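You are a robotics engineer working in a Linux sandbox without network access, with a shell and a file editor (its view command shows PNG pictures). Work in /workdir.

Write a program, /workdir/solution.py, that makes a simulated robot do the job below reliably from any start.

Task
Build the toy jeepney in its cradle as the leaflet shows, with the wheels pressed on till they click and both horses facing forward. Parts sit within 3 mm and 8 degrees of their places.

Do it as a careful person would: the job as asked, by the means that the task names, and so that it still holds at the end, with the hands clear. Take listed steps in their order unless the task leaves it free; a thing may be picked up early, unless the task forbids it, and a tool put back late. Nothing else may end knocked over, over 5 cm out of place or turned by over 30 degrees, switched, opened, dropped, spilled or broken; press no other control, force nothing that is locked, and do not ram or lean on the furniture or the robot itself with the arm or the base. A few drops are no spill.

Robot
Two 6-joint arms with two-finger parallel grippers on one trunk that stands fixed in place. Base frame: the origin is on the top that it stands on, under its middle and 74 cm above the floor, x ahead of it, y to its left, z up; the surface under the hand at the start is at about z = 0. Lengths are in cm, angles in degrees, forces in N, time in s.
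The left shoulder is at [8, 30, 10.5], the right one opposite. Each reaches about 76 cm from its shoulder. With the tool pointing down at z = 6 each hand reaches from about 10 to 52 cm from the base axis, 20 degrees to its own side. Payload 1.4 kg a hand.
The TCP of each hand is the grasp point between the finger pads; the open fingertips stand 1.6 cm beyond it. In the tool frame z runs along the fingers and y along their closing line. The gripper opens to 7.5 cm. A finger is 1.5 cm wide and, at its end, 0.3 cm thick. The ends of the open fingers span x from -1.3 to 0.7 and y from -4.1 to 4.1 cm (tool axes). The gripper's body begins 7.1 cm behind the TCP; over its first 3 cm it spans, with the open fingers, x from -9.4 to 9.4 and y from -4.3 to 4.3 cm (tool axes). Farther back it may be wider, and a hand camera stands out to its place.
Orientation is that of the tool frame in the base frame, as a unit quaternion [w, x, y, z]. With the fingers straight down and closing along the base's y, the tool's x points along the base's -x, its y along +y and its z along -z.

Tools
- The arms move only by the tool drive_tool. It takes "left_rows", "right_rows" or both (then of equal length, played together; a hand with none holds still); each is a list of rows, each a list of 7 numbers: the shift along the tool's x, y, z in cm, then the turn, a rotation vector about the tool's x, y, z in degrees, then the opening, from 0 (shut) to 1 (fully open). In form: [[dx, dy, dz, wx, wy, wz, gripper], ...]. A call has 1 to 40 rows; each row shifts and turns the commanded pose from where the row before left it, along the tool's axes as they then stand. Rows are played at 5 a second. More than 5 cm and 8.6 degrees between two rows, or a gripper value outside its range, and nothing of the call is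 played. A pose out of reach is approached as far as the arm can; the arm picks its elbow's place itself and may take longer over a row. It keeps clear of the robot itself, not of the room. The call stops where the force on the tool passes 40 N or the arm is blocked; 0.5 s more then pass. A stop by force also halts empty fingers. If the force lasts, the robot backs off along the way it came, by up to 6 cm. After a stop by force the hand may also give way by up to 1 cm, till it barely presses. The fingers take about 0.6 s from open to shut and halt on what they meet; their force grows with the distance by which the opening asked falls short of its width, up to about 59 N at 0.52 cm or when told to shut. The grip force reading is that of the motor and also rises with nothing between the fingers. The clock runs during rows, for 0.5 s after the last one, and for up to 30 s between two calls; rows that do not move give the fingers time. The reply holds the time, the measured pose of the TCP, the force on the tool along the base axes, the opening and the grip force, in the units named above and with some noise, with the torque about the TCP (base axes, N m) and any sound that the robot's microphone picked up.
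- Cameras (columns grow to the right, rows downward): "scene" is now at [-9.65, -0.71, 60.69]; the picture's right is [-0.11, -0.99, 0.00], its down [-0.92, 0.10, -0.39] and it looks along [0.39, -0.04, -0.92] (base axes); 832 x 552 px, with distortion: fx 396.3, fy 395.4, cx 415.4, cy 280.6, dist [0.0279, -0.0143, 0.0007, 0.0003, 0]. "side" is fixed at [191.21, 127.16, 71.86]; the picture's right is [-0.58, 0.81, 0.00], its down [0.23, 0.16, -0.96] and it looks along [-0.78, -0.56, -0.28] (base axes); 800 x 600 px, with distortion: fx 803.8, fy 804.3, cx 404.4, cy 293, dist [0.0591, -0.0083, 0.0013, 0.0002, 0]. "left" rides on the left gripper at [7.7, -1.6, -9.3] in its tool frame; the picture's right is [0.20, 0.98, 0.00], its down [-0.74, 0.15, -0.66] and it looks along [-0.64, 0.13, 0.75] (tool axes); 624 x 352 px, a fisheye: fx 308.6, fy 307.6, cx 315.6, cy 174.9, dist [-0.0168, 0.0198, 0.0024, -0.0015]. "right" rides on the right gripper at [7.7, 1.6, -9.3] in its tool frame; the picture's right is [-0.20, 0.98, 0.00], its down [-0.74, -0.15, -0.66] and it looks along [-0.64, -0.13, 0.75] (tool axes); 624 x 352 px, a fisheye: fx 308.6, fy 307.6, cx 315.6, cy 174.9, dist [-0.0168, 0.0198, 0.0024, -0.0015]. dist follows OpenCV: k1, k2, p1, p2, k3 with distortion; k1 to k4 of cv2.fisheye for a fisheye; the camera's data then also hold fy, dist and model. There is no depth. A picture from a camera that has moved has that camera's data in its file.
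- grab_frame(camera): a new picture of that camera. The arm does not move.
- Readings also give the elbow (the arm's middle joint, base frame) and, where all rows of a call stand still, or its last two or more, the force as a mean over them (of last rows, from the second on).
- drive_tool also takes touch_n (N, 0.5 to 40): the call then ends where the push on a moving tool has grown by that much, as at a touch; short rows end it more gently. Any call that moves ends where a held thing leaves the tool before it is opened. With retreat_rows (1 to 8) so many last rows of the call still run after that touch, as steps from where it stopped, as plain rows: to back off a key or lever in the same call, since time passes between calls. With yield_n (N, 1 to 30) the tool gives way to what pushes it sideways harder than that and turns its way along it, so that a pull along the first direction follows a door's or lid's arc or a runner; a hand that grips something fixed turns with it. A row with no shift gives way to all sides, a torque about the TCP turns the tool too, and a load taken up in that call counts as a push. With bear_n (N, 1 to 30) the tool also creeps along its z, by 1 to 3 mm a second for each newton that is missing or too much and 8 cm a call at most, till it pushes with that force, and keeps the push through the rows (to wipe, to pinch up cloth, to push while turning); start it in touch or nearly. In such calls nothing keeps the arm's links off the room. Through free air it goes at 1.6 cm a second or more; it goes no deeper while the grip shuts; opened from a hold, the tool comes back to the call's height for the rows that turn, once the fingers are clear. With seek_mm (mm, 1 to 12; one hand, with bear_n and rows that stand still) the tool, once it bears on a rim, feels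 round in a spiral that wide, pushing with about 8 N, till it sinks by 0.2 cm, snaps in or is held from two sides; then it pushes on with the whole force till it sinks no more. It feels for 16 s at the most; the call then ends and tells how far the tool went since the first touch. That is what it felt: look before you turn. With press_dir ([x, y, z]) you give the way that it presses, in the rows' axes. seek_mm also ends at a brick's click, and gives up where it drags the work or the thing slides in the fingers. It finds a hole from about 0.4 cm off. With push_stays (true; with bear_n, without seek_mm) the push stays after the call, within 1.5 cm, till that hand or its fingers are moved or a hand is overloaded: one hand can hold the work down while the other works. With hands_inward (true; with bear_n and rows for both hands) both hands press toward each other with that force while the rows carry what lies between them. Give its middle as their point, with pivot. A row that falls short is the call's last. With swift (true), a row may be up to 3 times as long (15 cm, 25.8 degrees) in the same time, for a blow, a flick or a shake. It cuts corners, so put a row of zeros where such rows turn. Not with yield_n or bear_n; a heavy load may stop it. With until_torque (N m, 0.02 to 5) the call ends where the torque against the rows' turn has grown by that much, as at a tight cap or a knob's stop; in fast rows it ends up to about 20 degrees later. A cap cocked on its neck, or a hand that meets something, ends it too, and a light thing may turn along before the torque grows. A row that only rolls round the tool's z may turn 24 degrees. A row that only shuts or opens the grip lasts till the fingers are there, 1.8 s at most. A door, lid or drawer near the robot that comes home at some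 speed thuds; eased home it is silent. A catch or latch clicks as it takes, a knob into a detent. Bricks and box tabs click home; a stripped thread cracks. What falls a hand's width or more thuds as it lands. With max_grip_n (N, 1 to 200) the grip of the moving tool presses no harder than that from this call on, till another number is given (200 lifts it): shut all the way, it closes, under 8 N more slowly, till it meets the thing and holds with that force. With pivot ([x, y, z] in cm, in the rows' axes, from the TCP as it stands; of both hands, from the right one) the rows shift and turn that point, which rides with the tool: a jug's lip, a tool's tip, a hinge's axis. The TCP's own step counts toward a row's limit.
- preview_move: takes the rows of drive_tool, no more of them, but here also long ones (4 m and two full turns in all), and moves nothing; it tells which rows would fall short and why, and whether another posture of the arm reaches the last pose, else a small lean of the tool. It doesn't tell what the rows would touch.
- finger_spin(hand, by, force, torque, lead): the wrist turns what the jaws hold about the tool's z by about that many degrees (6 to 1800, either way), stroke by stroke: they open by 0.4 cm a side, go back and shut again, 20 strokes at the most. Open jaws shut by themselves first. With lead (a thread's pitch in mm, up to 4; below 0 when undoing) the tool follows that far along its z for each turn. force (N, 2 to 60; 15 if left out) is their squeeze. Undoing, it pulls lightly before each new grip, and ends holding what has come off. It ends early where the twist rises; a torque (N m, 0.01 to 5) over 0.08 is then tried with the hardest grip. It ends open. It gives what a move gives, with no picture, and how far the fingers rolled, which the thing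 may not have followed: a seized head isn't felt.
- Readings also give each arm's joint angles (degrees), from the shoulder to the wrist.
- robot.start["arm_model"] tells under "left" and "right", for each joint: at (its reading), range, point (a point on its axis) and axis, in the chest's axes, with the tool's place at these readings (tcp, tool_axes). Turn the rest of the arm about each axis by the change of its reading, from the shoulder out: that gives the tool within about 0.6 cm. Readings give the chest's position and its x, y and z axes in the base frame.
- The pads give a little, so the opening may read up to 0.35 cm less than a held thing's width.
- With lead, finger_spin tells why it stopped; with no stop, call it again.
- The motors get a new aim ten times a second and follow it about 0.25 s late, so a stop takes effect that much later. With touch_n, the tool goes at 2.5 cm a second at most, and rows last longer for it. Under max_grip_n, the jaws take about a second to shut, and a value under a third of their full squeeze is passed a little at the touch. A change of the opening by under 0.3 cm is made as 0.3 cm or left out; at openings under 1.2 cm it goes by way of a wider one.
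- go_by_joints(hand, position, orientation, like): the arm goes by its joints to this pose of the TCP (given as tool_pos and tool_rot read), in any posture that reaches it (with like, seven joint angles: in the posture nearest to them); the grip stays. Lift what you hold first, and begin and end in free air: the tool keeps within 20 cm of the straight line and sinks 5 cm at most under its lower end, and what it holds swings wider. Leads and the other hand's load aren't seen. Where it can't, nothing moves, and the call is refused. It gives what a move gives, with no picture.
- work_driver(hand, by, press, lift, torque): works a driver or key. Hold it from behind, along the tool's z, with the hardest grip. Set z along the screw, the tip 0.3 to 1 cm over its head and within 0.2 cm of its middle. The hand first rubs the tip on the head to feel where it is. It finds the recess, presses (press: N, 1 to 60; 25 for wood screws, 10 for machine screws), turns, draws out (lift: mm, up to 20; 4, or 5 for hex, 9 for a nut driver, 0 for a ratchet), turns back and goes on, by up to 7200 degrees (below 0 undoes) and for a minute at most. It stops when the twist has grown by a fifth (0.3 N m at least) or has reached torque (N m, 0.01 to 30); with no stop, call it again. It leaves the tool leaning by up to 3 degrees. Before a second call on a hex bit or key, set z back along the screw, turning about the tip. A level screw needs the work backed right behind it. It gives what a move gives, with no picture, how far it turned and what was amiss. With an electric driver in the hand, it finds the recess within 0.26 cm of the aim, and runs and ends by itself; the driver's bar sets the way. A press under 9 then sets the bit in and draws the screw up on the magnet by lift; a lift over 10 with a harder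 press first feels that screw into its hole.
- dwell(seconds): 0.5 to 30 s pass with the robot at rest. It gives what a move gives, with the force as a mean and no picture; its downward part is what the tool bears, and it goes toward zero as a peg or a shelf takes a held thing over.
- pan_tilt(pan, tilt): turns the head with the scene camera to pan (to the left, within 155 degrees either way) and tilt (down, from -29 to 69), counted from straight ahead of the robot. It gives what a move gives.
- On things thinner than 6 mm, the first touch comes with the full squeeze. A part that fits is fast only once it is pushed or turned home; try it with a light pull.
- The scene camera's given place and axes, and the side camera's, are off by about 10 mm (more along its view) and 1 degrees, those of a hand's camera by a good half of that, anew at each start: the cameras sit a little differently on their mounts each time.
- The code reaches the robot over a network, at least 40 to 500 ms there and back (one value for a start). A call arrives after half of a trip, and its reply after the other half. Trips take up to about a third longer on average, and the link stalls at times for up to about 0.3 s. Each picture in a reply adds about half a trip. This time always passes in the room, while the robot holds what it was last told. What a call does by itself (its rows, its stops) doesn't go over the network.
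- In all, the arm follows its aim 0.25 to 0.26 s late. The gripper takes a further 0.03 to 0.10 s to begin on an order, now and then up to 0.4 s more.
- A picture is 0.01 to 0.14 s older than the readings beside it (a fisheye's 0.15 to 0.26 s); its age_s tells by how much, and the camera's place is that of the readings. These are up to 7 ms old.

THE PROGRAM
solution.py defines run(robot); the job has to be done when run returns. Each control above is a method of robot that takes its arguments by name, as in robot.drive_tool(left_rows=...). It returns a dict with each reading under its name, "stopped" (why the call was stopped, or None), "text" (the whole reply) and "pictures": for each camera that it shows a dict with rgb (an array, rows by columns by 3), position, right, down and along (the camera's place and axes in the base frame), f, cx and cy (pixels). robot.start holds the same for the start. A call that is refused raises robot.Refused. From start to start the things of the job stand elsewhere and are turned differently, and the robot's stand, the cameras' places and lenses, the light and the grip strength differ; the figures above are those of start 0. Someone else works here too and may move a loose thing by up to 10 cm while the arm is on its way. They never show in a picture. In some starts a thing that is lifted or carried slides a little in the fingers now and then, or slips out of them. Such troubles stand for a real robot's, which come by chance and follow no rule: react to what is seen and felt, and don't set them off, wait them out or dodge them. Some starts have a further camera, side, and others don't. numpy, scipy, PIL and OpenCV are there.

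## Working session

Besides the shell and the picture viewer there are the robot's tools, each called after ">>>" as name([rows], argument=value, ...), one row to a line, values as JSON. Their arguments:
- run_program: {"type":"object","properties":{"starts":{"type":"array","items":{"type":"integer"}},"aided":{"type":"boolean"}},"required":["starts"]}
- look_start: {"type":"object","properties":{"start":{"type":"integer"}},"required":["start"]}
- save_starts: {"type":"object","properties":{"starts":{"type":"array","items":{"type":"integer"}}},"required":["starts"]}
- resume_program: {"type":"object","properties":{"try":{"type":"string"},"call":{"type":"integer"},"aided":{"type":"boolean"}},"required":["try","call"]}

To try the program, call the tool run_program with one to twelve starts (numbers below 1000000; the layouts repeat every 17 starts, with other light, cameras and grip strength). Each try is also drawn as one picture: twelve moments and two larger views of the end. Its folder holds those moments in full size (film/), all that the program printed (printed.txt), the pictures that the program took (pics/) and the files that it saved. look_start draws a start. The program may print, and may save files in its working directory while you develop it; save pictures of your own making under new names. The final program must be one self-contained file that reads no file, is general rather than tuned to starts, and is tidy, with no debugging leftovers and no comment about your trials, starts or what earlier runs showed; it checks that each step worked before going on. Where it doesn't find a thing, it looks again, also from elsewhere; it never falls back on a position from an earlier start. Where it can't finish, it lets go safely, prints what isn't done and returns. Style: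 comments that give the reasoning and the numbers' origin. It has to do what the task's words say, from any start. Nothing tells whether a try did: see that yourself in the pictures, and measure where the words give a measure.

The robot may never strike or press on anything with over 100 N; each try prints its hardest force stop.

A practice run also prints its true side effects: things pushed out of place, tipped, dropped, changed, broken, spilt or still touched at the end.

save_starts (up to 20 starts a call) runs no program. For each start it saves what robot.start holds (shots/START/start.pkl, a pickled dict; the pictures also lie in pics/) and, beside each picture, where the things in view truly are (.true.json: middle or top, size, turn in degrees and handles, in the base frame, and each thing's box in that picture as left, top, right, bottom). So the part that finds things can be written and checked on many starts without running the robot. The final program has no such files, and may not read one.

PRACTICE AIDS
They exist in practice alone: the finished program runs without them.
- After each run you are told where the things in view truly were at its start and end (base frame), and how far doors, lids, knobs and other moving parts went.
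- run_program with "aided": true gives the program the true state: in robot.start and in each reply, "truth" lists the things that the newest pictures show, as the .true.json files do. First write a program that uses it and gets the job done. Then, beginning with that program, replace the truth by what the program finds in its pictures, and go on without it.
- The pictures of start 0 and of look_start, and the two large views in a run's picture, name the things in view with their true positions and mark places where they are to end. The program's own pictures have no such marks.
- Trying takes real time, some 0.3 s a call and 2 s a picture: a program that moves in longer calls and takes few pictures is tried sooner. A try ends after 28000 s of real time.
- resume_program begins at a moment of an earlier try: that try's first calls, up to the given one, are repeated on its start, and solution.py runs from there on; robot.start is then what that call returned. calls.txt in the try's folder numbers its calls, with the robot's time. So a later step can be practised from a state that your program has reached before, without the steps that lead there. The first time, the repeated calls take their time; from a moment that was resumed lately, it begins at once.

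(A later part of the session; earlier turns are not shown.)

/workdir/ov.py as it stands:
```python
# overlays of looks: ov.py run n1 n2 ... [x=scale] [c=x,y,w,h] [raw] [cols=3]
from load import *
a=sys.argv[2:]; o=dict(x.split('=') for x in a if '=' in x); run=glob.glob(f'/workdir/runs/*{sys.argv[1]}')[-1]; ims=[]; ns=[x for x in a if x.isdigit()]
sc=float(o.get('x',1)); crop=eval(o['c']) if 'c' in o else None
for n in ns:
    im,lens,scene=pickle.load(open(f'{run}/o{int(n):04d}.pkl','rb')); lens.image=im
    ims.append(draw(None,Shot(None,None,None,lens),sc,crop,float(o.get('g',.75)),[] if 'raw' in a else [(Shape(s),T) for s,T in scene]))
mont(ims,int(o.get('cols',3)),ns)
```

```bash
cd /workdir && cat src/n_builder.py
```

```text
# ----------------------------------------------------------------------------------------------
# The work.
# ----------------------------------------------------------------------------------------------
JUST_GRIPPED = spread((0.06, 0.03, 0.05), (0.7, 1.5, 0.7))
CARRIED = spread((0.05, 0.005, 0.04), (0.1, 1, 0.1))
TOUCHED = spread((0.06, 0.06, 0), (0, 0, 0.4))      # the play of the chassis in its cradle
ROOF_SLIDES = spread((0.25, 0.08, 0), (0, 0, 0.5))      # it has no stop lengthwise, and a peck drags it along
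PECKS = 15          # a part mostly goes in at the first or second
JEEPNEY_BODY = Shape([box(-5.7, 12.3, -4.3, 4.3, 4, 12.1, ANY), box(-4.2, 8.6, -2.6, 2.6, 12, 14, ANY)])
WALLS = ("windscreen", "panel")     # what the roof lies on
BOARD_SLIDE = 3.5   # cm; well within the 5 cm that count as out of place
EASY_REACH = 62     # cm from an arm's foot; a grip reaches 68 cm at most, and then only at a slant


def foot_of(part):
    """Half the length and width of a part's underside."""
    return np.abs(part.shape.solids[0][0][:, :2]).max(0)


def as_left(part):
    """The doubt about a part that has been let go of: it may lean, or rest on a rim with one end."""
    return spread((0.15, 0.15, 0.22), (*np.minimum(0.25 / foot_of(part)[::-1] / DEG, 3.5), 1.5))


class Builder(Scout):
    def __init__(self, robot):
        super().__init__(robot)
        self.seats, self.built = dict(self.steps()), set()
        self.failed, self.dragged, self.drawn, self.nudged = [], collections.defaultdict(list), False, False

    # ---- Taking a part ----

    def sight(self, arm, part):
        """Makes sure that the part, and the board that it may be in, are where they were."""
        before, found = part.pose, self.look(arm, part)
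        for thing in part.chain:
            if found[thing] is False and thing is not self.chassis:
                thing.lost = True
                raise Setback(f"the {thing.kind} is not where it was")
        if np.linalg.norm(untwist(inv(before) @ part.pose) / spread(2.5, 25)) > 1:
            raise Setback(f"the {part.kind} has been moved")

    def approach(self, arm, part, aim, opening):
        """Goes to the pose aim(), which follows the part. A part that may have been moved or is
        known only roughly is first looked at from higher up."""
        doubt = np.trace(self.world.belief.doubt(self.world.belief.between(arm.hand, part)[1])[:3, :3])
        if part.holder is None or doubt > 0.4 ** 2:
            for higher in (shift(5 * UP) @ aim(), shift(2 * UP) @ aim() @ shift(0, 0, -5)):
                q, room = arm.hand.posture(higher)
                if room > 3 * DEG and Space(self.world, arm.hand, max(opening, 4)).clearance(q)[0] > 1:
                    arm.travel(q, max(opening, 4))
                    self.sight(arm, part)
                    break
        q, room = arm.hand.posture(aim())
        if room < -1 * DEG:
            raise Setback("out of reach")
        arm.travel(q, opening)
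        self.sight(arm, part)

    def grip(self, move):
        arm, part, opening = self.arms[move.hand], move.part, move.opening

        def aim(back=0):
            return part.pose @ move.grip @ move.skew @ shift(0, 0, -back)

        def check_the_way():        # a look may have shifted the aim
            space = Space(self.world, arm.hand, opening, [part], other_parked=True)
            if np.isinf(pose_costs(space, aim()[None], move.width, opening, LIFT, 2)[0]):
                raise Setback(f"the {part.kind} can't be taken as planned")
        self.approach(arm, part, lambda: arm.stood_off(aim()), opening)
        check_the_way()
        arm.settle(arm.stood_off(aim()), 0.6)
        arm.glide(aim(STAND_OFF / 2))
        self.sight(arm, part)
        check_the_way()
        arm.settle(aim(STAND_OFF / 2), 0.3)
        if arm.glide(aim(), 0.7) or arm.miss(aim()) > 0.8:
            arm.glide(arm.stood_off(aim()))
            raise Setback(f"something is in the way of the {part.kind}")
        arm.open_to(0)
        trace("gripped", self, arm, move)
        # The pads give a little. A horse that is taken lengthwise may be met at its tail or its rump.
        if abs(arm.width - move.width + 0.1) > (0.6 if part.kind == "horse" and move.width > 1 else 0.4):
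            arm.let_go(opening)
            part.loosen(NUDGED[0])
            part.lost = not self.look(arm, part)[part]
            raise Setback(f"the fingers did not close on the {part.kind}")
        arm.held_width = arm.width
        askew = spread((0.15, 0, 0.15), (0, 4, 0)) * np.linalg.norm(rotvec(move.skew[:3, :3])) / (15 * DEG)
        part.gripped_by(arm.hand, move.grip, JUST_GRIPPED + askew)
        if np.linalg.norm(arm.force) > 9:
            arm.relax()

    def pick(self, move):
        arm, part, holder = self.arms[move.hand], move.part, move.part.holder
        self.grip(move)
        if part.kind == "windscreen" and holder is self.boards[1] and not self.drawn:
            self.drawn = self.draw_board(arm, holder)
        arm.glide(shift(LIFT) @ arm.hand.pose, 0.5)
        self.look(arm, part)

    def draw_board(self, arm, board):
        """The horse at the far end of the left board may be within reach only of a skewed grip. If so,
        the board is slid nearer by the windscreen, which is gripped but still in its slot."""
        world, start, middle, horse = self.world, board.local, board.pose[:3, 3], self.stock[1][3]
        space, way = Space(world, arm.hand, arm.width, [arm.load, board]), unit((arm.hand.links.foot - middle) * (1, 1, 0))

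        def slide(share, veer, yaw):
            return shift(middle + share * BOARD_SLIDE * rot(veer * DEG * UP) @ way) @ flat(0, 0, share * yaw * DEG) @ shift(-middle)

        def is_free(*how):
            path = np.array([slide(share, *how) for share in (0.4, 0.7, 1)])
            q, room = arm.hand.postures(np.array([*path, shift(LIFT) @ path[-1]]) @ arm.hand.pose)
            skin = np.vstack([apply(T @ start, board.shape.skin) for T in path])
            return room.min() > 2 * DEG and space.clearance(q).min() > 0.3 and gaps(skin, np.zeros(len(skin)), space.bodies).min() > 0.8

        def cost_of_horse(T):
            board.local = T @ start
            cost, board.local = Planner(world, horse, [arm.load]).take.min(), start
            return min(cost, 20)
        as_it_is = cost_of_horse(np.eye(4)) if horse.known and horse.holder is board else 0
        options = [(cost_of_horse(slide(1, *how)), how) for how in itertools.product((0, -25, -50, 25), (0, -10, 10))
                   if as_it_is > 2.3 and is_free(*how)]
        trace("board", as_it_is, np.array([(cost, *how) for cost, how in sorted(options)[:3]]))
        if not options or min(options)[0] > as_it_is - 0.5:
            return False
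        before = arm.hand.pose
        arm.glide(slide(1, *min(options)[1]) @ before, 0.4)
        moved_by = arm.hand.pose @ inv(before)
        board.local = flat(*apply(moved_by, middle)[:2], yaw_of(moved_by)) @ shift(-middle * (1, 1, 0)) @ start
        board.loosen(spread((0.35, 0.35, 0), (0, 0, 2.5)))      # the slot has play
        return True

    def drag(self, part):
        """Draws a far part nearer, pressing on its edge with about 5 N, or first clears the way for
        that. False if there is no call for it, or no means."""
        place, skin = part.pose[:3, 3], apply(part.pose, part.shape.skin)
        hand = min(self.arms, key=lambda hand: np.linalg.norm(hand.links.foot - place))
        if part.holder is not None or np.linalg.norm(hand.links.foot - place) < EASY_REACH or len(self.dragged[part]) > 5:
            return False
        gain, touch, pull = plan_drag(self.world, hand, part, self.dragged[part])
        way = unit(hand.links.foot - place)
        blockers = [thing for cm in range(2, 8) for thing in self.waiting(part)
                    if gaps(skin + cm * way, np.zeros(len(skin)), [(thing.shape, thing.pose)]).min() < 0.8]
        if gain < 3.5 and blockers and (self.clear_away(blockers[0], [place, place + 6 * way]) or self.drag(blockers[0])):
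            return True
        if not gain:
            return False
        arm = self.use(hand)
        self.dragged[part].append(touch[:3, 3])
        trace("drag", gain, (part.pose @ touch)[:3, 3], pull, untwist(touch))
        self.approach(arm, part, lambda: shift(2.5 * UP + 1.5 * unit(pull)) @ part.pose @ touch, 0)
        arm.glide(shift(0.8 * UP) @ part.pose @ touch)
        self.sight(arm, part)
        arm.settle(shift(0.6 * UP) @ part.pose @ touch, 0.2)
        down = arm.line_to(part.pose @ touch, 0.4)
        along = arm.line_to(shift(pull) @ part.pose @ touch, 0.6, down[-1])
        up = arm.line_to(shift(pull + 3 * UP) @ part.pose @ touch, 1.0, along[-1])
        arm.play(down + [arm.leading(T, -5 * UP) for T in down[-1:] * 3 + along] + up)
        part.local, part.lost = shift(pull) @ part.local, True
        return True

    # ---- Setting it down ----

    def turned_to_suit(self, arm, seat):
        """The seat, with the held part turned the way that suits the hand best; None if none does."""
        part = arm.load
        turns = same_looking_turns(part)
        cost = pose_costs(Space(self.world, arm.hand, OPEN, [part], other_parked=True), seat_pose(seat) @ turns @ inv(part.local),
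                          arm.width, arm.width + SPARE_TO_LEAVE, way_out_of(seat), 1)
        return seat._replace(local=seat.local @ turns[cost.argmin()]) if np.isfinite(cost.min()) else None

    def place(self, arm, seat):
        """Brings the held part into the seat, looking and feeling; it is still held at the end."""
        part, seating = arm.load, Seating(arm, seat)
        watch = [part] + [seat.holder] * (seat.holder is not None)
        q, room = arm.hand.postures(np.array([shift(up * UP) @ seating.aim(gap)
                                              for gap, up in ((seating.above + 0.7, 0.8), (1.5, 3), (1.5, 0))]))
        arm.travel(q[np.argmax(np.minimum(Space(self.world, arm.hand, arm.width).clearance(q), 0.4) - (room < 0))])
        part.loosen(CARRIED)
        if self.look(arm, *watch).get(seat.holder) is False and seat.holder is not self.chassis:
            seat.holder.lost = True
            raise Setback(f"the {seat.holder.kind} is not where it was")
        arm.glide(seating.aim(seating.above), 0.6)
        if seat.holder is None:
            lead = arm.lead
            # It goes on till it meets the table, whose height is known less well than a seat's.
            if not any(seating.lower(-0.8) < 0.5 or arm.force @ UP > 9 for _ in range(2)):
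                raise Setback(f"the {part.kind} does not come down to the table")
            if arm.force @ UP > 9:      # or else the opened fingers would spring down
                arm.play([arm.command_for(arm.hand.pose, lead)])
            return
        in_a_row = 1 if seat.holder is self.roof else 3
        for _ in range(PECKS // in_a_row):
            self.look(arm, *watch)
            seating.hover()
            gone_home = any(seating.peck() for _ in range(in_a_row))
            seat.holder.loosen(ROOF_SLIDES if seat.holder is self.roof else TOUCHED)
            if gone_home:
                return
            arm.play(seating.lifted())
            part.loosen(CARRIED)
        raise Misfit(f"the {part.kind} does not go into its place")

    def release(self, arm, seat):
        """Lets go, draws back, and tells whether the part sits in its seat."""
        part, clicked = arm.load, abs(way_out_of(seat) @ UP) < 0.5
        if seat.holder is None:
            part.hand_to(None, spread((0.1, 0.1, 0.15), 2))
        else:
            part.put(seat.holder, seat.local, IN_SLOT if clicked else as_left(part))
        arm.let_go(arm.width + SPARE_TO_LEAVE + 0.1)
        if clicked:
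            self.look(arm)
            return True
        return self.sits(part, seat, arm.shoot())

    def sits(self, part, seat, shot):
        """Whether the part stands in its seat. If this picture leaves a doubt, more are taken, of its
        broad side. The roof's place along the body shows only from there."""
        eyes, seen = [], False
        for k in range(3):
            seen |= bool(self.study(shot, part)[part])
            trace("left", self, part, seat)
            if seen and (seat.holder is None or ((k or part is not self.roof) and self.gauge(part, seat, 1.5 * (k < 2)))):
                return True
            if k < 2:
                eyes.append(shot.hand.camera.pose[:3, 3])
                shot = self.view(apply(part.pose, part.shape.centre), [part], eyes, part.pose[:3, foot_of(part).argmin()])
        part.lost = not seen
        return False

    def gauge(self, part, seat, sigmas):
        """Whether the part is upright with all its foot down, by so many sigmas; a corner on a rim
        would be 0.74 cm up. Slots keep most parts within the tolerance. Nothing does so for the roof,
        and it carries the sign, so it has to be laid nearer."""
        T, rows = self.world.belief.between(seat.holder, part)
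        home = max(seat.local @ same_looking_turns(part), key=lambda X: np.sum(X[:3, :3] * T[:3, :3]))
        step, aside = untwist(inv(home) @ T), (apply(inv(home) @ T, part.shape.centre) - part.shape.centre)[:2]
        corners = [(*foot_of(part) * signs, 0) for signs in itertools.product(SIDES, SIDES)]
        gauges = np.vstack([np.c_[np.tile(UP, (4, 1)), np.cross(corners, UP)] / 0.37, np.eye(6)[3:] / (7 * DEG)])
        doubt = np.sqrt(self.world.belief.doubt(gauges @ rows).diagonal())
        off_place = np.linalg.norm(aside) / 0.21 if part is self.roof and part not in self.built else np.abs(aside).max() / 0.27
        trace("corners", gauges @ step, "|", doubt, "|", aside)
        if max(off_place, *np.abs(gauges @ step) + sigmas * doubt) > 1:
            return False
        part.put(seat.holder, home @ flat(step[0], step[1], step[5]), IN_SLOT)
        return True

    # ---- The steps ----

    def carry_out(self, move):
        """Makes a move; gives the seat in which the part then sits."""
        trace("move", self, move)
        arm, part, seat = self.use(move.hand), move.part, move.seat
        self.failed.append(move)        # until it has worked
        roof_again = part is self.roof and part.holder is seat.holder is self.chassis
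        # The panels lean freely, so the roof can slip aside with them. They would fall over if it
        # were lifted off; so the first try is to draw it back as it lies.
        self.nudged = roof_again and not self.nudged and \
            np.abs(untwist(inv(seat.local) @ part.local)[2:] / spread(0.2, (3, 1.2, 5))[2:]).max() < 1
        if self.nudged:
            self.grip(move)
            self.look(arm, part, seat.holder)
            seating = Seating(arm, seat)
            seating.centre(seating.aim(seating.short + 0.05))
            seat.holder.loosen(TOUCHED)
        else:
            if arm.load is not part:
                self.pick(move)
            if roof_again:
                self.failed.pop()
                raise Misfit("the roof does not lie right on the walls")
            seat = self.turned_to_suit(arm, seat)
            if seat is None:
                raise Setback(f"the {part.kind} sits in the fingers otherwise than planned")
            self.place(arm, seat)
        if not self.release(arm, seat):
            raise Setback(f"the {part.kind} does not sit right")
        self.failed.pop()
        return move.seat

    def waiting(self, besides):
        """The parts that are not yet built in."""
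        return [thing for thing in self.world.things if thing.known and thing.kind in FACES and thing is not besides
                and thing.holder in (None, *self.boards.values())]

    def clear_away(self, part, places):
        """Makes a move that takes the part away from these places, or else gives False."""
        move = Planner(self.world, part, keep_off=places, failed=self.failed).to_stop()
        if np.isfinite(move.cost):
            self.carry_out(move)
        return np.isfinite(move.cost)

    def fetch_early(self, part):
        """The jeepney's body will be in the way of a hand that reaches low over it. A part that
        would then be hard to take is moved now to where it won't be."""
        for _ in range(3):
            with contextlib.suppress(Setback):
                self.take_stock(part.chain)
                now = Planner(self.world, part, failed=self.failed)
                with self.world.fence([(JEEPNEY_BODY, self.chassis.pose)]):
                    later = Planner(self.world, part)
                    trace("early", part.kind, now.take.min(), later.take.min())
                    if later.take.min() < max(2.3, now.take.min() + 1):
                        return
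                    later.take, later.skew, later.opening = now.take, now.skew, now.opening
                    move = later.to_stop()
                if np.isfinite(move.cost):
                    self.carry_out(move)
                return

    def in_the_way(self, part, seat, places):
        """The waiting part without which there would be a move for this one, the nearest first.
        Where that move would end is added to the `places` that are to be kept free."""
        def distance(thing):
            return cKDTree(apply(thing.pose, thing.shape.skin)).query(places)[0].min()
        near = sorted((thing for thing in self.waiting(part) if thing.holder is None or distance(thing) < 16), key=distance)

        def plan(without):
            return Planner(self.world, part, without).next_move(seat)
        if near and np.isfinite(plan(near).cost):
            for without in [[thing] for thing in near] + [near]:
                move = plan(without)
                if np.isfinite(move.cost):
                    places.append(seat_pose(move.seat)[:3, 3])
                    return min(without, key=distance)
        return None

    def take_stock(self, needed):
        for thing in self.world.things:
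            if not thing.known and all(link.known for link in thing.chain[:-1]):
                if thing in needed or thing not in self.missing:
                    self.search(thing)
                if thing in needed and not thing.known:
                    raise Impasse(f"the {thing.kind} was not found")

    def advance(self, part, seat):
        """Does the next thing that brings the part nearer to its seat. True once it sits there."""
        held, places = self.left.load or self.right.load, [seat_pose(seat)[:3, 3], part.pose[:3, 3]]
        covers = [thing for thing in (self.sign, self.roof) if part.kind in WALLS and self.chassis in thing.chain[:-1]]
        if held in (None, part) and seat.holder.known and not covers:
            planner = Planner(self.world, part, failed=self.failed)
            if planner.take.min() > 6 and self.drag(part):
                return False
            move = planner.next_move(seat)
            if np.isfinite(move.cost):
                return self.carry_out(move).local is seat.local
        other = held or next(iter(covers), None) or self.in_the_way(part, seat, places)
        self.built.discard(other)
        if not (other and (self.clear_away(other, places) or self.drag(other) or self.clear_away(other, [other.pose[:3, 3]]))):
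            part.lost = held is None
            raise Impasse(f"there is no way to bring the {part.kind} to its place")
        return False

    def mount(self, part):
        """Gives up after many tries, or when no plan is found thrice, with a fresh look in between.
        The parts next to the seat are checked after a misfit, and whenever the roof is to cover them."""
        seat, reason, impasses, in_doubt = self.seats[part], "it took too many moves", 0, part is self.roof
        for _ in range(20):
            try:
                if not (self.left.load or self.right.load):
                    self.take_stock(part.chain + seat.holder.chain)
                if in_doubt and part.holder is not self.chassis:
                    self.make_good(self.neighbours(part))
                    in_doubt = False
                elif self.advance(part, seat):
                    self.built.add(part)
                    return
            except Setback as setback:
                reason = str(setback)
                trace("SETBACK", reason)
                impasses += isinstance(setback, Impasse)
                if impasses == 3:
                    break
                in_doubt |= isinstance(setback, Misfit) or (part is self.roof and part.holder is self.chassis)
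        raise Defeat(reason)

    def neighbours(self, part):
        """The parts built in next to this one's seat. Wheels can't shift once they have clicked."""
        skin = apply(seat_pose(self.seats[part]), part.shape.skin)
        return [other for other, seat in self.seats.items() if other in self.built and other.kind != "wheel"
                and gaps(skin, np.zeros(len(skin)), [(other.shape, seat_pose(seat))]).min() < 0.7]

    def still_sits(self, part):
        seat = self.seats[part]
        if part in self.built and part.known:
            part.loosen(as_left(part))
            for _ in range(3):
                with contextlib.suppress(Setback):
                    return self.sits(part, seat, self.view(apply(part.pose, part.shape.centre), [part]))
        return False

    def make_good(self, parts):
        """Looks at these parts again, and sets right what later steps have disturbed, until all pass.
        The roof hides too much of the walls to judge them; but if it lies right, they stand right."""
        for _ in range(8):
            shown = [part for part in parts if part.kind not in WALLS or self.roof.holder is not self.chassis]
            for part in self.built.intersection(shown):     # lest they mislead as landmarks
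                part.loosen(as_left(part))
            wrong = next((part for part in shown if not self.still_sits(part)), None)
            if wrong is None:
                return
            trace("WRONG", wrong.kind)
            self.built.discard(wrong)
            self.mount(wrong)
        raise Defeat("the parts keep getting disturbed")

    def clear_hands(self):
        """Sets down what is still held, and parks the arms."""
        for arm, _ in itertools.product(self.arms.values(), range(3)):
            with contextlib.suppress(Setback):
                if arm.load:
                    self.clear_away(arm.load, [])
                if np.abs(arm.q - arm.hand.parking).max() > 0.1:
                    arm.travel(arm.hand.parking)

    def steps(self):
        """The leaflet's steps: each part with its seat."""
        def on(holder, x, y, z):
            return Seat(holder, shift(x, y, z), LIFT)
        chassis, stock = self.chassis, self.stock
        steps = [(stock[side][k], Seat(chassis, flat(x, side * 5.05, (1 - side) * np.pi / 2, AXLE_Z), np.array([0, side * 1.5, 0])))
                 for side in (1, -1) for k, x in enumerate(AXLES_X)]
        steps += [(bench, on(chassis, 5.7, side * 1.95, DECK)) for bench, side in zip(self.benches, SIDES)]
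        steps += [(stock[1][4], on(chassis, -4.39, 0, DECK)), (self.bonnet, on(chassis, -8.76, 0, DECK))]
        steps += [(stock[side][2], on(chassis, 4.19, side * 3.55, DECK)) for side in SIDES]
        steps += [(self.roof, on(chassis, 3.3, 0, 10.41)), (self.sign, on(self.roof, -7.08, 0, 1.16))]
        return steps + [(stock[side][3], on(self.bonnet, -1.79, side * 1.6, 3.31)) for side in SIDES]


def run(robot):
    builder = Builder(robot)
    parts = list(builder.seats)
    builder.survey()
    try:
        for part in parts:
            trace("step", builder, parts.index(part))
            if part is parts[8]:        # the first panel
                for small in parts[-3:]:
                    builder.fetch_early(small)
            if part is parts[-2]:       # the first horse; a jolt can throw it off, so the roof is set right before
                builder.make_good([builder.roof, builder.sign])
            builder.mount(part)
        # All but wheels and benches stand loosely where the hand has gone on working.
        trace("step", builder, 14)
        builder.make_good(parts[6:])
        print("The jeepney is built.")
    except Defeat as defeat:
        left = ", ".join(part.kind for part in parts if part not in builder.built)
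        print(f"Stopped, as {defeat}. Not in place: {left or 'none, but the last check was not finished'}.")
    builder.clear_hands()
```

```bash
cd /workdir && export OMP_NUM_THREADS=1 OPENBLAS_NUM_THREADS=1 && SRC=src_020 python ov.py 020_start171 346 351 365 369 381 387 cols=2 2>&1 | tail -n 5; grep -E "^ *(346|351|365|369|381|383|387) " runs/020_start171/log.txt | sed -E 's/ +/ /g' | cut -c1-260
```

```text
 346 656.0 42.2m look hand 0.70/0.5/864, roof 0.87/1.7/1138, left board 0.90/0.6/225, right board 0.92/0.8/246 || true 3.3 -0.1 12.2 yaw 0 err 0.03 0.03 -0.09
 346 656.0 42.2m LEFT roof -0.05 -0.02 0.26 | 0.3 2.1 0.3
 351 671.9 42.8m look hand 0.63/1.9/743, panel 0.45/3.5/166, chassis! 0.15/1.2/391, bench! 0.01/0.1/69, wheel! 0.04/0.5/186, windscreen! 0.05/0.2/32, roof 0.66/4.2/1616, right board 0.65/3.2/431 || true 3.3 -0.1 12.2 yaw 0 err -3.76 -0.28 0.43
 351 671.9 42.8m LEFT roof -3.83 -0.37 0.77 | -0.9 1.7 6.1
 351 671.9 42.8m corners 3.00 2.65 1.54 1.19 -0.12 0.25 0.87 | 0.32 0.49 0.43 0.51 0.09 0.06 0.09 | -3.78 -0.34
 351 671.9 42.8m SETBACK the roof does not sit right
 351 671.9 42.8m MOVE roof left cost 0.7 grip -1.60 0.00 2.96 | 0.0 160.0 0.0 skew 0 0 0 to chassis
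 365 708.7 44.5m look hand 0.75/0.3/867, chassis! 0.08/3.3/225, windscreen 0.47/3.8/89 || true -4.4 -0.0 7.9 yaw 0 err -2.65 -0.59 -0.78
 365 708.7 44.5m LEFT windscreen -2.34 -1.08 -0.68 | -8.7 -5.9 -2.0
 365 708.7 44.5m corners -0.69 -3.17 -0.51 -2.98 -1.24 -0.84 -0.28 | 0.92 0.90 0.93 0.91 0.21 0.21 0.17 | -2.65 -0.61
 369 719.2 45.0m look hand 0.69/0.3/782, bonnet! 0.10/2.8/418, chassis! 0.14/0.7/377, panel 0.35/2.7/305, wheel! 0.03/0.6/261, windscreen! 0.25/6.1/156, right board 0.72/2.5/480 || true -4.4 -0.0 7.9 yaw 0 err -2.66 -0.54 -0.90
 369 719.2 45.0m LEFT windscreen -2.35 -1.04 -0.80 | -8.8 -6.1 -2.5
 369 719.2 45.0m corners -1.01 -3.52 -0.82 -3.33 -1.25 -0.87 -0.35 | 0.86 0.80 0.87 0.81 0.20 0.21 0.17 | -2.66 -0.57
 369 719.2 45.0m WRONG windscreen
 369 719.2 45.1m MOVE roof left cost 5.6 grip 0.82 -0.00 2.92 | 0.0 149.2 -0.0 skew 0 149 -0 to table
 381 756.4 46.8m look hand 0.69/0.6/723, bonnet 0.67/0.9/700, panel 0.65/1.0/673, bench 0.76/0.7/501, panel 0.66/2.7/570, chassis! 0.30/0.9/295, bench 0.94/1.4/135, wheel! 0.30/0.3/65, wheel! 0.24/0.2/43, windscreen! 0.10/1.9/107, left board 0.73/1.1/340 || tr
 383 759.1 46.9m look hand 0.63/0.6/665, bonnet 0.64/1.7/782, panel 0.57/1.6/698, panel 0.70/0.6/676, bench 0.74/0.7/529, chassis! 0.34/0.8/382, bench 0.98/0.8/127, wheel 0.36/0.4/80, wheel 0.39/0.5/40, windscreen! 0.06/1.7/141, left board 0.77/1.0/270 || true
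 387 766.3 47.2m look hand 0.69/0.4/694, panel 0.67/0.7/665, bonnet 0.68/0.9/710, panel 0.66/1.1/584, bench 0.74/0.8/514, chassis! 0.29/1.0/295, bench 0.89/0.9/148, wheel 0.38/0.5/82, wheel! 0.26/0.4/42, windscreen! 0.14/3.5/89, left board 0.77/0.6/310 || true
 387 766.3 47.2m SETBACK the fingers did not close on the windscreen
```

```bash
cd /workdir && cat src/k_scout.py
```

```text
# ----------------------------------------------------------------------------------------------
# Looking for things.
# ----------------------------------------------------------------------------------------------
FOLDED = np.array([-20, 88, 79, 0]) * DEG       # shoulder to swing, with the hand high and near its foot
IN_SLOT = spread((0.08, 0.08, 0.02), (1, 1, 2))


class Scout:
    """The arms, all the things, and the ways of finding out where these are."""

    def __init__(self, robot):
        self.world = World(robot.start)
        self.arms = {hand: Arm(robot, self.world, hand) for hand in self.world.hands.values()}
        self.left, self.right = self.arms.values()
        self.chassis = self.world.add("chassis")
        self.boards = {side: self.world.add(name + " board") for side, name in ((1, "left"), (-1, "right"))}
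        self.leaflet = self.world.add("leaflet")
        self.missing = {self.leaflet}       # not worth another search until they are needed
        self.loose = [self.world.add(kind) for kind in ("roof", "bonnet", "bench", "bench", "sign")]
        self.roof, self.bonnet, *self.benches, self.sign = self.loose
        # The sign's slot in the right board is empty.
        self.stock = {side: [] for side in SIDES}
        for side, board in self.boards.items():
            for kind, T, _ in board_slots(side)[:5 if side > 0 else 4]:
                self.stock[side].append(self.world.add(kind))
                self.stock[side][-1].put(board, T, IN_SLOT)

    def survey(self):
        """The left camera sweeps the table from high up, and all things are sought in its pictures.
        The fingers show in them too, open and nearly shut, which tells how the camera sits."""
        world, shots = self.world, []
        for arm in (self.right, self.left):
            with contextlib.suppress(Setback):
                arm.open_to(1.2)        # nothing is known yet, and open fingers sweep wider
                arm.travel(np.r_[arm.q[0], FOLDED, arm.q[5]])
        for slew in (78, 56, 34, 12, -10, -32, -54, -72):
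            with contextlib.suppress(Setback):
                self.left.travel(np.array([slew, -18, 84, 80, 10, 95]) * DEG, OPEN if slew > 20 else 1.2)
            shots.append(self.left.shoot())
        for k in (2, 3, 1, 4):
            world.track(shots[k], self.left.hand)
        things = (self.chassis, *self.boards.values(), self.leaflet, *self.loose)
        sure = {thing: self.find_in(shots, thing) > 0.5 for thing in things}
        sure[self.sign] &= any(world.read_sign(shot, self.sign) for shot in shots if self.sign.known)
        self.to_present()
        for arm in self.arms.values():
            arm.hand.parking = self.parking(arm)
        for thing in things:
            if not sure[thing] and thing not in self.missing:
                with contextlib.suppress(Setback):
                    self.search(thing, () if thing.known else shots)
        if self.chassis.known and not self.leaflet.known:
            with contextlib.suppress(Setback):
                self.find_in([self.view(apply(self.chassis.pose, (15, 0, 10)))], self.leaflet)

    def to_present(self):
        """To read an earlier picture, a hand is imagined where it was then; this undoes that."""
        for arm in self.arms.values():
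            arm.to_present()

    def parking(self, arm):
        """A folded posture, to which the arm can swing freely, that points away from all the work.
        If there is room, the upper arm stands upright, lest its elbow be in the other arm's way."""
        q = np.array([np.r_[slew, FOLDED, 0] for slew in np.arange(-135, 136, 15) * DEG])
        work = np.array([thing.pose[:3, 3] for thing in self.world.things if thing.known] +
                        [other.links.foot for other in self.arms if other is not arm.hand])
        away = cKDTree(work).query(arm.hand.links.forward(q)[0][:, :3, 3] * (1, 1, 0))[0]
        space = Space(self.world, arm.hand, OPEN)
        clear, now = space.clearance(q), np.abs(q[:, 0] - arm.q[0]).argmin()
        tightest = np.array([clear[min(k, now):max(k, now) + 1].min() for k in range(len(q))])
        folded = q[np.argmax(np.minimum(away, 35) + 10 * tightest - np.abs(q[:, 0]))]
        upright = folded + np.array([0, 22, -14, 0, 0, 0]) * DEG
        return upright if space.clearance(upright)[0] > 3.5 else folded

    def use(self, hand):
        """Gives the arm of that hand, with the other one out of its way."""
        for other in self.arms.values():
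            if other.hand is not hand and np.abs(other.q - other.hand.parking).max() > 0.1:
                other.travel(other.hand.parking)
        return self.arms[hand]

    def find_in(self, shots, thing, near=None):
        """Seeks a thing afresh in these pictures, anywhere or near a place. Gives the score."""
        side = next((side for side, board in self.boards.items() if board is thing), 0)

        def where(place):
            if self.chassis.known:      # the boards flank it, and the leaflet stands behind it
                x, y, _ = apply(inv(self.chassis.pose), [*place, 0])
                if side * y < 0 or (thing is self.leaflet and np.hypot(x - 30, y) > 25):
                    return False
            return near is None or np.linalg.norm(place - near[:2]) < 16
        # A board is sought together with its wheels and panel, which tell its ends apart.
        carried = [solid for part in self.world.things if part.holder is thing and part.kind in ("wheel", "panel")
                   for solid in moved(part.shape.solids, part.local)]
        # The bonnet is too squat to be knocked over: it tumbles only by a fall.
        turns = TUMBLED.get(thing.kind, ()) if thing.handled or thing is not self.bonnet else ()
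        rests = [resting(thing.kind, turn) for turn in [(0, 0, 0), *turns]]
        score = self.world.find(thing, shots, rests, Shape(thing.shape.solids + carried), where)
        if score and thing is self.leaflet and self.chassis.known and (inv(self.chassis.pose) @ thing.pose)[0, 0] < 0.9:
            thing.local, score = None, 0        # it has to face the jeepney
        if score and thing in self.loose and self.may_lean(thing):
            thing.loosen(spread((0.3, 0.3, 0.5), (8, 8, 2)))
        if score:
            self.world.track_in(shots, thing)
        self.to_present()
        return score

    def may_lean(self, thing):
        """A thing that seems to touch another may lie on it."""
        skin = apply(thing.pose, thing.shape.skin)
        return gaps(skin, np.zeros(len(skin)), self.world.bodies([thing])).min() < 0.5

    def vantage(self, place, without=(), eyes=(), facing=None):
        """An arm and a posture with a clear view of the place, from elsewhere than these `eyes`,
        and if possible of a face with the normal `facing`."""
        options, bodies = [], self.world.bodies(without)
        aim = np.array([0, -np.sin(12 * DEG), np.cos(12 * DEG)])      # the fingers fill the lower half
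        for hand, arm in self.arms.items():
            slew = np.arctan2(*(place - hand.links.foot)[1::-1])
            q = np.array([(slew, 0, np.pi / 2, (90 - lean) * DEG, 0, roll * DEG)
                          for lean in (-25, -5, 15, 35, 55) for roll in (-100, -60, -25, 0, 25, 60, 100)])
            cameras = np.tile(hand.links.forward(q)[0] @ hand.camera.local, (4, 1, 1))
            distance, sight = np.repeat([20, 25, 32, 42], len(q)), cameras[:, :3, :3] @ aim
            cameras[:, :3, 3] = place - distance[:, None] * sight
            q, room = hand.postures(cameras @ inv(hand.camera.local))
            clear = Space(self.world, hand, OPEN, other_parked=True).clearance(q)
            hidden = cast([(shape, shift(-place) @ T) for shape, T in bodies], -sight)[0] < distance
            cost = distance / 8 + 5 * (1 + sight[:, 2]) + 0.4 * np.abs(q - arm.q).sum(1) + 20 * hidden
            cost += sum(6 * ramp(sight @ unit(place - eye), 0.8, 1) for eye in eyes)
            cost += 2 * (arm is self.right) + 10 * (arm.load is not None)
            cost += 0 if facing is None else 10 * ramp(np.abs(sight @ facing), 0.65, 0.3)
            options += [(cost[k], len(options) + k, arm, q[k]) for k in np.flatnonzero((room > 0.05) & (clear > 2.5))]
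        if not options:
            raise Setback("no view of the place")
        return min(options, key=lambda option: option[0])[2:]

    def view(self, place, without=(), eyes=(), facing=None):
        arm, q = self.vantage(place, without, eyes, facing)
        self.use(arm.hand).travel(q, None if arm.load else OPEN)
        return arm.shoot()

    def study(self, shot, *things):
        """Follows the things and what holds them; tells for each whether it is where it should be.
        The fingers and the jeepney so far serve as landmarks, the clearest first, as a scrap of an edge
        may be taken for its neighbour. Loose things close by are checked too: they may have been moved."""
        world, found = self.world, {}
        if shot.width > 0.3:        # shut fingers hide each other's edges
            world.track(shot, shot.hand)
        asked = [link for thing in things for link in thing.chain if link.known]
        distance = {thing: np.linalg.norm(thing.pose[:3, 3] - shot.hand.camera.pose[:3, 3])
                    for thing in world.things if thing.known and thing not in asked}
        marks = [thing for thing in distance if self.chassis in thing.chain[:-1] and thing.kind != "horse" and distance[thing] < 28]
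        for thing in sorted(marks + [self.chassis] * self.chassis.known, key=lambda thing: -world.clearness(shot, thing)):
            found[thing] = world.follow(shot, thing) if thing is self.chassis else world.track(shot, thing)
        for thing in asked:
            if thing not in found:
                found[thing] = world.follow(shot, thing)
        for thing in things[:1]:
            if thing in (self.bonnet, self.roof) and thing in found and self.faces_the_other_way(shot, thing):
                found[thing] = world.track(shot, thing)
        for thing in distance:
            if thing.holder is None and thing not in (self.leaflet, self.chassis) and distance[thing] < 35:
                thing.lost = world.follow(shot, thing) is False and distance[thing] < 28
        trace("look", self, shot, things, found)
        return found

    def faces_the_other_way(self, shot, thing):
        """From afar, the two ends of the bonnet or the roof look alike. A close picture tells them
        apart, by 0.08 or more of the score; the belief is then set right."""
        if isinstance(thing.holder, Hand) or thing.tumbled or any(other.holder is thing for other in self.world.things):
            return False
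        believed = self.world.match(shot, thing)
        thing.turn(HALF_TURN)
        turned = self.world.match(shot, thing, thing.noise(NUDGED[0]))
        if turned.score > max(0.45, believed.score + 0.06) and turned.amount > believed.amount + 50:
            thing.loosen(NUDGED[0])
            return True
        thing.turn(HALF_TURN)
        return False

    def look(self, arm, *things):
        return self.study(arm.shoot(), *things)

    def shown(self, shot, places):
        """Which of the places a picture shows, from near enough to find a small part there."""
        shot.hand.stand_at(shot.q, shot.width)
        seen, scene = apply(inv(shot.hand.camera.pose), places), self.world.scene(shot.hand)
        self.arms[shot.hand].to_present()
        distance = np.linalg.norm(seen, axis=1)
        return shot.view.shows(shot.view.project(seen), 25) & (distance < 55) & (cast(scene, unit(seen))[0] > distance - 2)

    def keep_above(self, thing):
        """A lost thing may be anywhere within 10 cm. The arms rise above all that room; it is given."""
        top = 7.5 if thing in self.boards.values() else 4.5
        fence = [(Shape([rod((0, 0), thing.shape.radius + 10, 2, 0, top, ANY)]), shift(thing.pose[:3, 3] * (1, 1, 0)))]
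        for hand, arm in self.arms.items():
            space = Space(self.world, hand, OPEN)
            q = np.array([arm.q, *space.exits(arm.q)])
            centres, radii = arm_balls(hand, q, OPEN)
            free = np.array([gaps(balls, radii, fence).min() > 1 for balls in centres])
            if not free[0] and (free & (space.clearance(q) > 1)).any():
                arm.travel(q[np.argmax(free & (space.clearance(q) > 1))])
        return fence

    def search(self, thing, shots=()):
        """Seeks a thing that is lost, or not sure; `shots` have been searched for it in vain."""
        thing.lost = True
        with self.world.fence(self.keep_above(thing) if thing.placed else []):
            if not any(self.spotted(shot, thing) for shot in self.sweep(thing, shots)):
                self.missing.add(thing)

    def sweep(self, thing, shots):
        """Pictures of where the thing was, from two sides, then of what none has shown, nearest first."""
        grid = np.array([(x, y, 1.5) for x in range(-25, 71, 6) for y in range(-45, 96, 6)])
        places = grid[self.world.on_table(grid, -12)]
        start = apply(thing.pose, thing.shape.centre) if thing.placed else places.mean(0)
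        # What has fallen lies on top of what is there, but not on the robot or the leaflet.
        start[2] = max(start[2], min(heights(self.world.bodies(), start[None])[0], 12))
        places[:, 2] += heights(self.world.bodies(), places)
        places = places[heights(self.world.fixtures + [(t.shape, t.pose) for t in [self.leaflet] if t.known], places) < 1]
        places = places[np.argsort(np.linalg.norm(places - start, axis=1))]
        unseen, eyes = np.ones(len(places), bool), []
        for shot in shots:
            unseen &= ~self.shown(shot, places)
        for k in range(16):
            place = start if k < 2 and thing.placed else places[unseen.argmax()]
            unseen &= np.linalg.norm(places - place, axis=1) > 1
            try:
                shot = self.view(place + RANDOM.normal(0, (2, 2, 0)), eyes=eyes[-1:])    # no two searches alike
            except Setback:
                continue
            eyes.append(shot.hand.camera.pose[:3, 3])
            unseen &= ~self.shown(shot, places)
            unseen |= not unseen.any()
            yield shot

    def spotted(self, shot, thing):
        """Whether the picture shows a lost thing: in its slot after all, or else somewhere else."""
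        self.study(shot, *thing.chain[-2:-1])
        if thing.holder is not None:
            thing.lost = False
            if thing.known and self.world.follow(shot, thing):
                return True
        if thing.kind == "horse":
            return self.find_horse(shot, thing)
        return bool(self.find_in([shot], thing)) and self.confirm(thing, shot)

    def find_horse(self, shot, horse):
        """One picture can't tell how a horse lies. So the likeliest patch is looked at from four
        sides, at last broadside, as long as it goes on looking like one."""
        horse.lost, shots, eyes = True, [], []
        patches = sorted(self.world.blobs(shot, horse), key=lambda patch: -patch[0])[:5]
        fits = [self.world.fit_horse([shot], np.r_[place, horse.shape.centre[2]]) for _, place in patches]
        score, T = max(fits, key=lambda fit: fit[0], default=(0, None))
        while score > GOOD_SCORE and len(shots) < 4:
            self.to_present()
            middle = apply(T, horse.shape.centre)
            shots.append(self.view(middle, (), eyes, T[:3, 1] if len(shots) > 1 else None))
            self.study(shots[-1])
            eyes.append(shots[-1].hand.camera.pose[:3, 3])
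            score, T = self.world.fit_horse(shots, middle)
        if score > GOOD_SCORE:
            horse.put(None, T, spread((0.2, 0.2, 0.03), (1, 1, 4)))
            self.world.track_in(shots, horse)
        self.to_present()
        return horse.known

    def confirm(self, thing, shot):
        """A find counts if it was seen well and whole, or else if a look from elsewhere bears it out.
        A sign has to be read: other yellow things look like it, and it may be upside down."""
        middle, eyes, is_sign = apply(thing.pose, thing.shape.centre), [shot.hand.camera.pose[:3, 3]], thing is self.sign
        corners = apply(inv(shot.hand.camera.pose) @ thing.pose, thing.shape.skin)
        whole = shot.view.shows(shot.view.project(corners), 10).all() and np.linalg.norm(middle - eyes[0]) < 30
        well_seen = whole and self.world.match(shot, thing).score > 0.62
        if well_seen and not self.may_lean(thing) and (not is_sign or self.world.read_sign(shot, thing)):
            return True
        second = self.view(middle, [thing], eyes, thing.pose[:3, 0] if is_sign else None)
        enough = 0.45 if thing in self.boards.values() else 0.7     # a board's edges are faint
        as_expected = self.study(second, thing)[thing] and self.world.match(second, thing).score > enough
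        if as_expected or self.find_in([second], thing, middle):
            well_seen &= bool(self.world.track(shot, thing))
            if is_sign and not any(self.world.read_sign(picture, thing) for picture in (second, shot)):
                thing.lost = not (well_seen and thing.pose[2, 2] > 0.8)
        self.to_present()
        return thing.known
```

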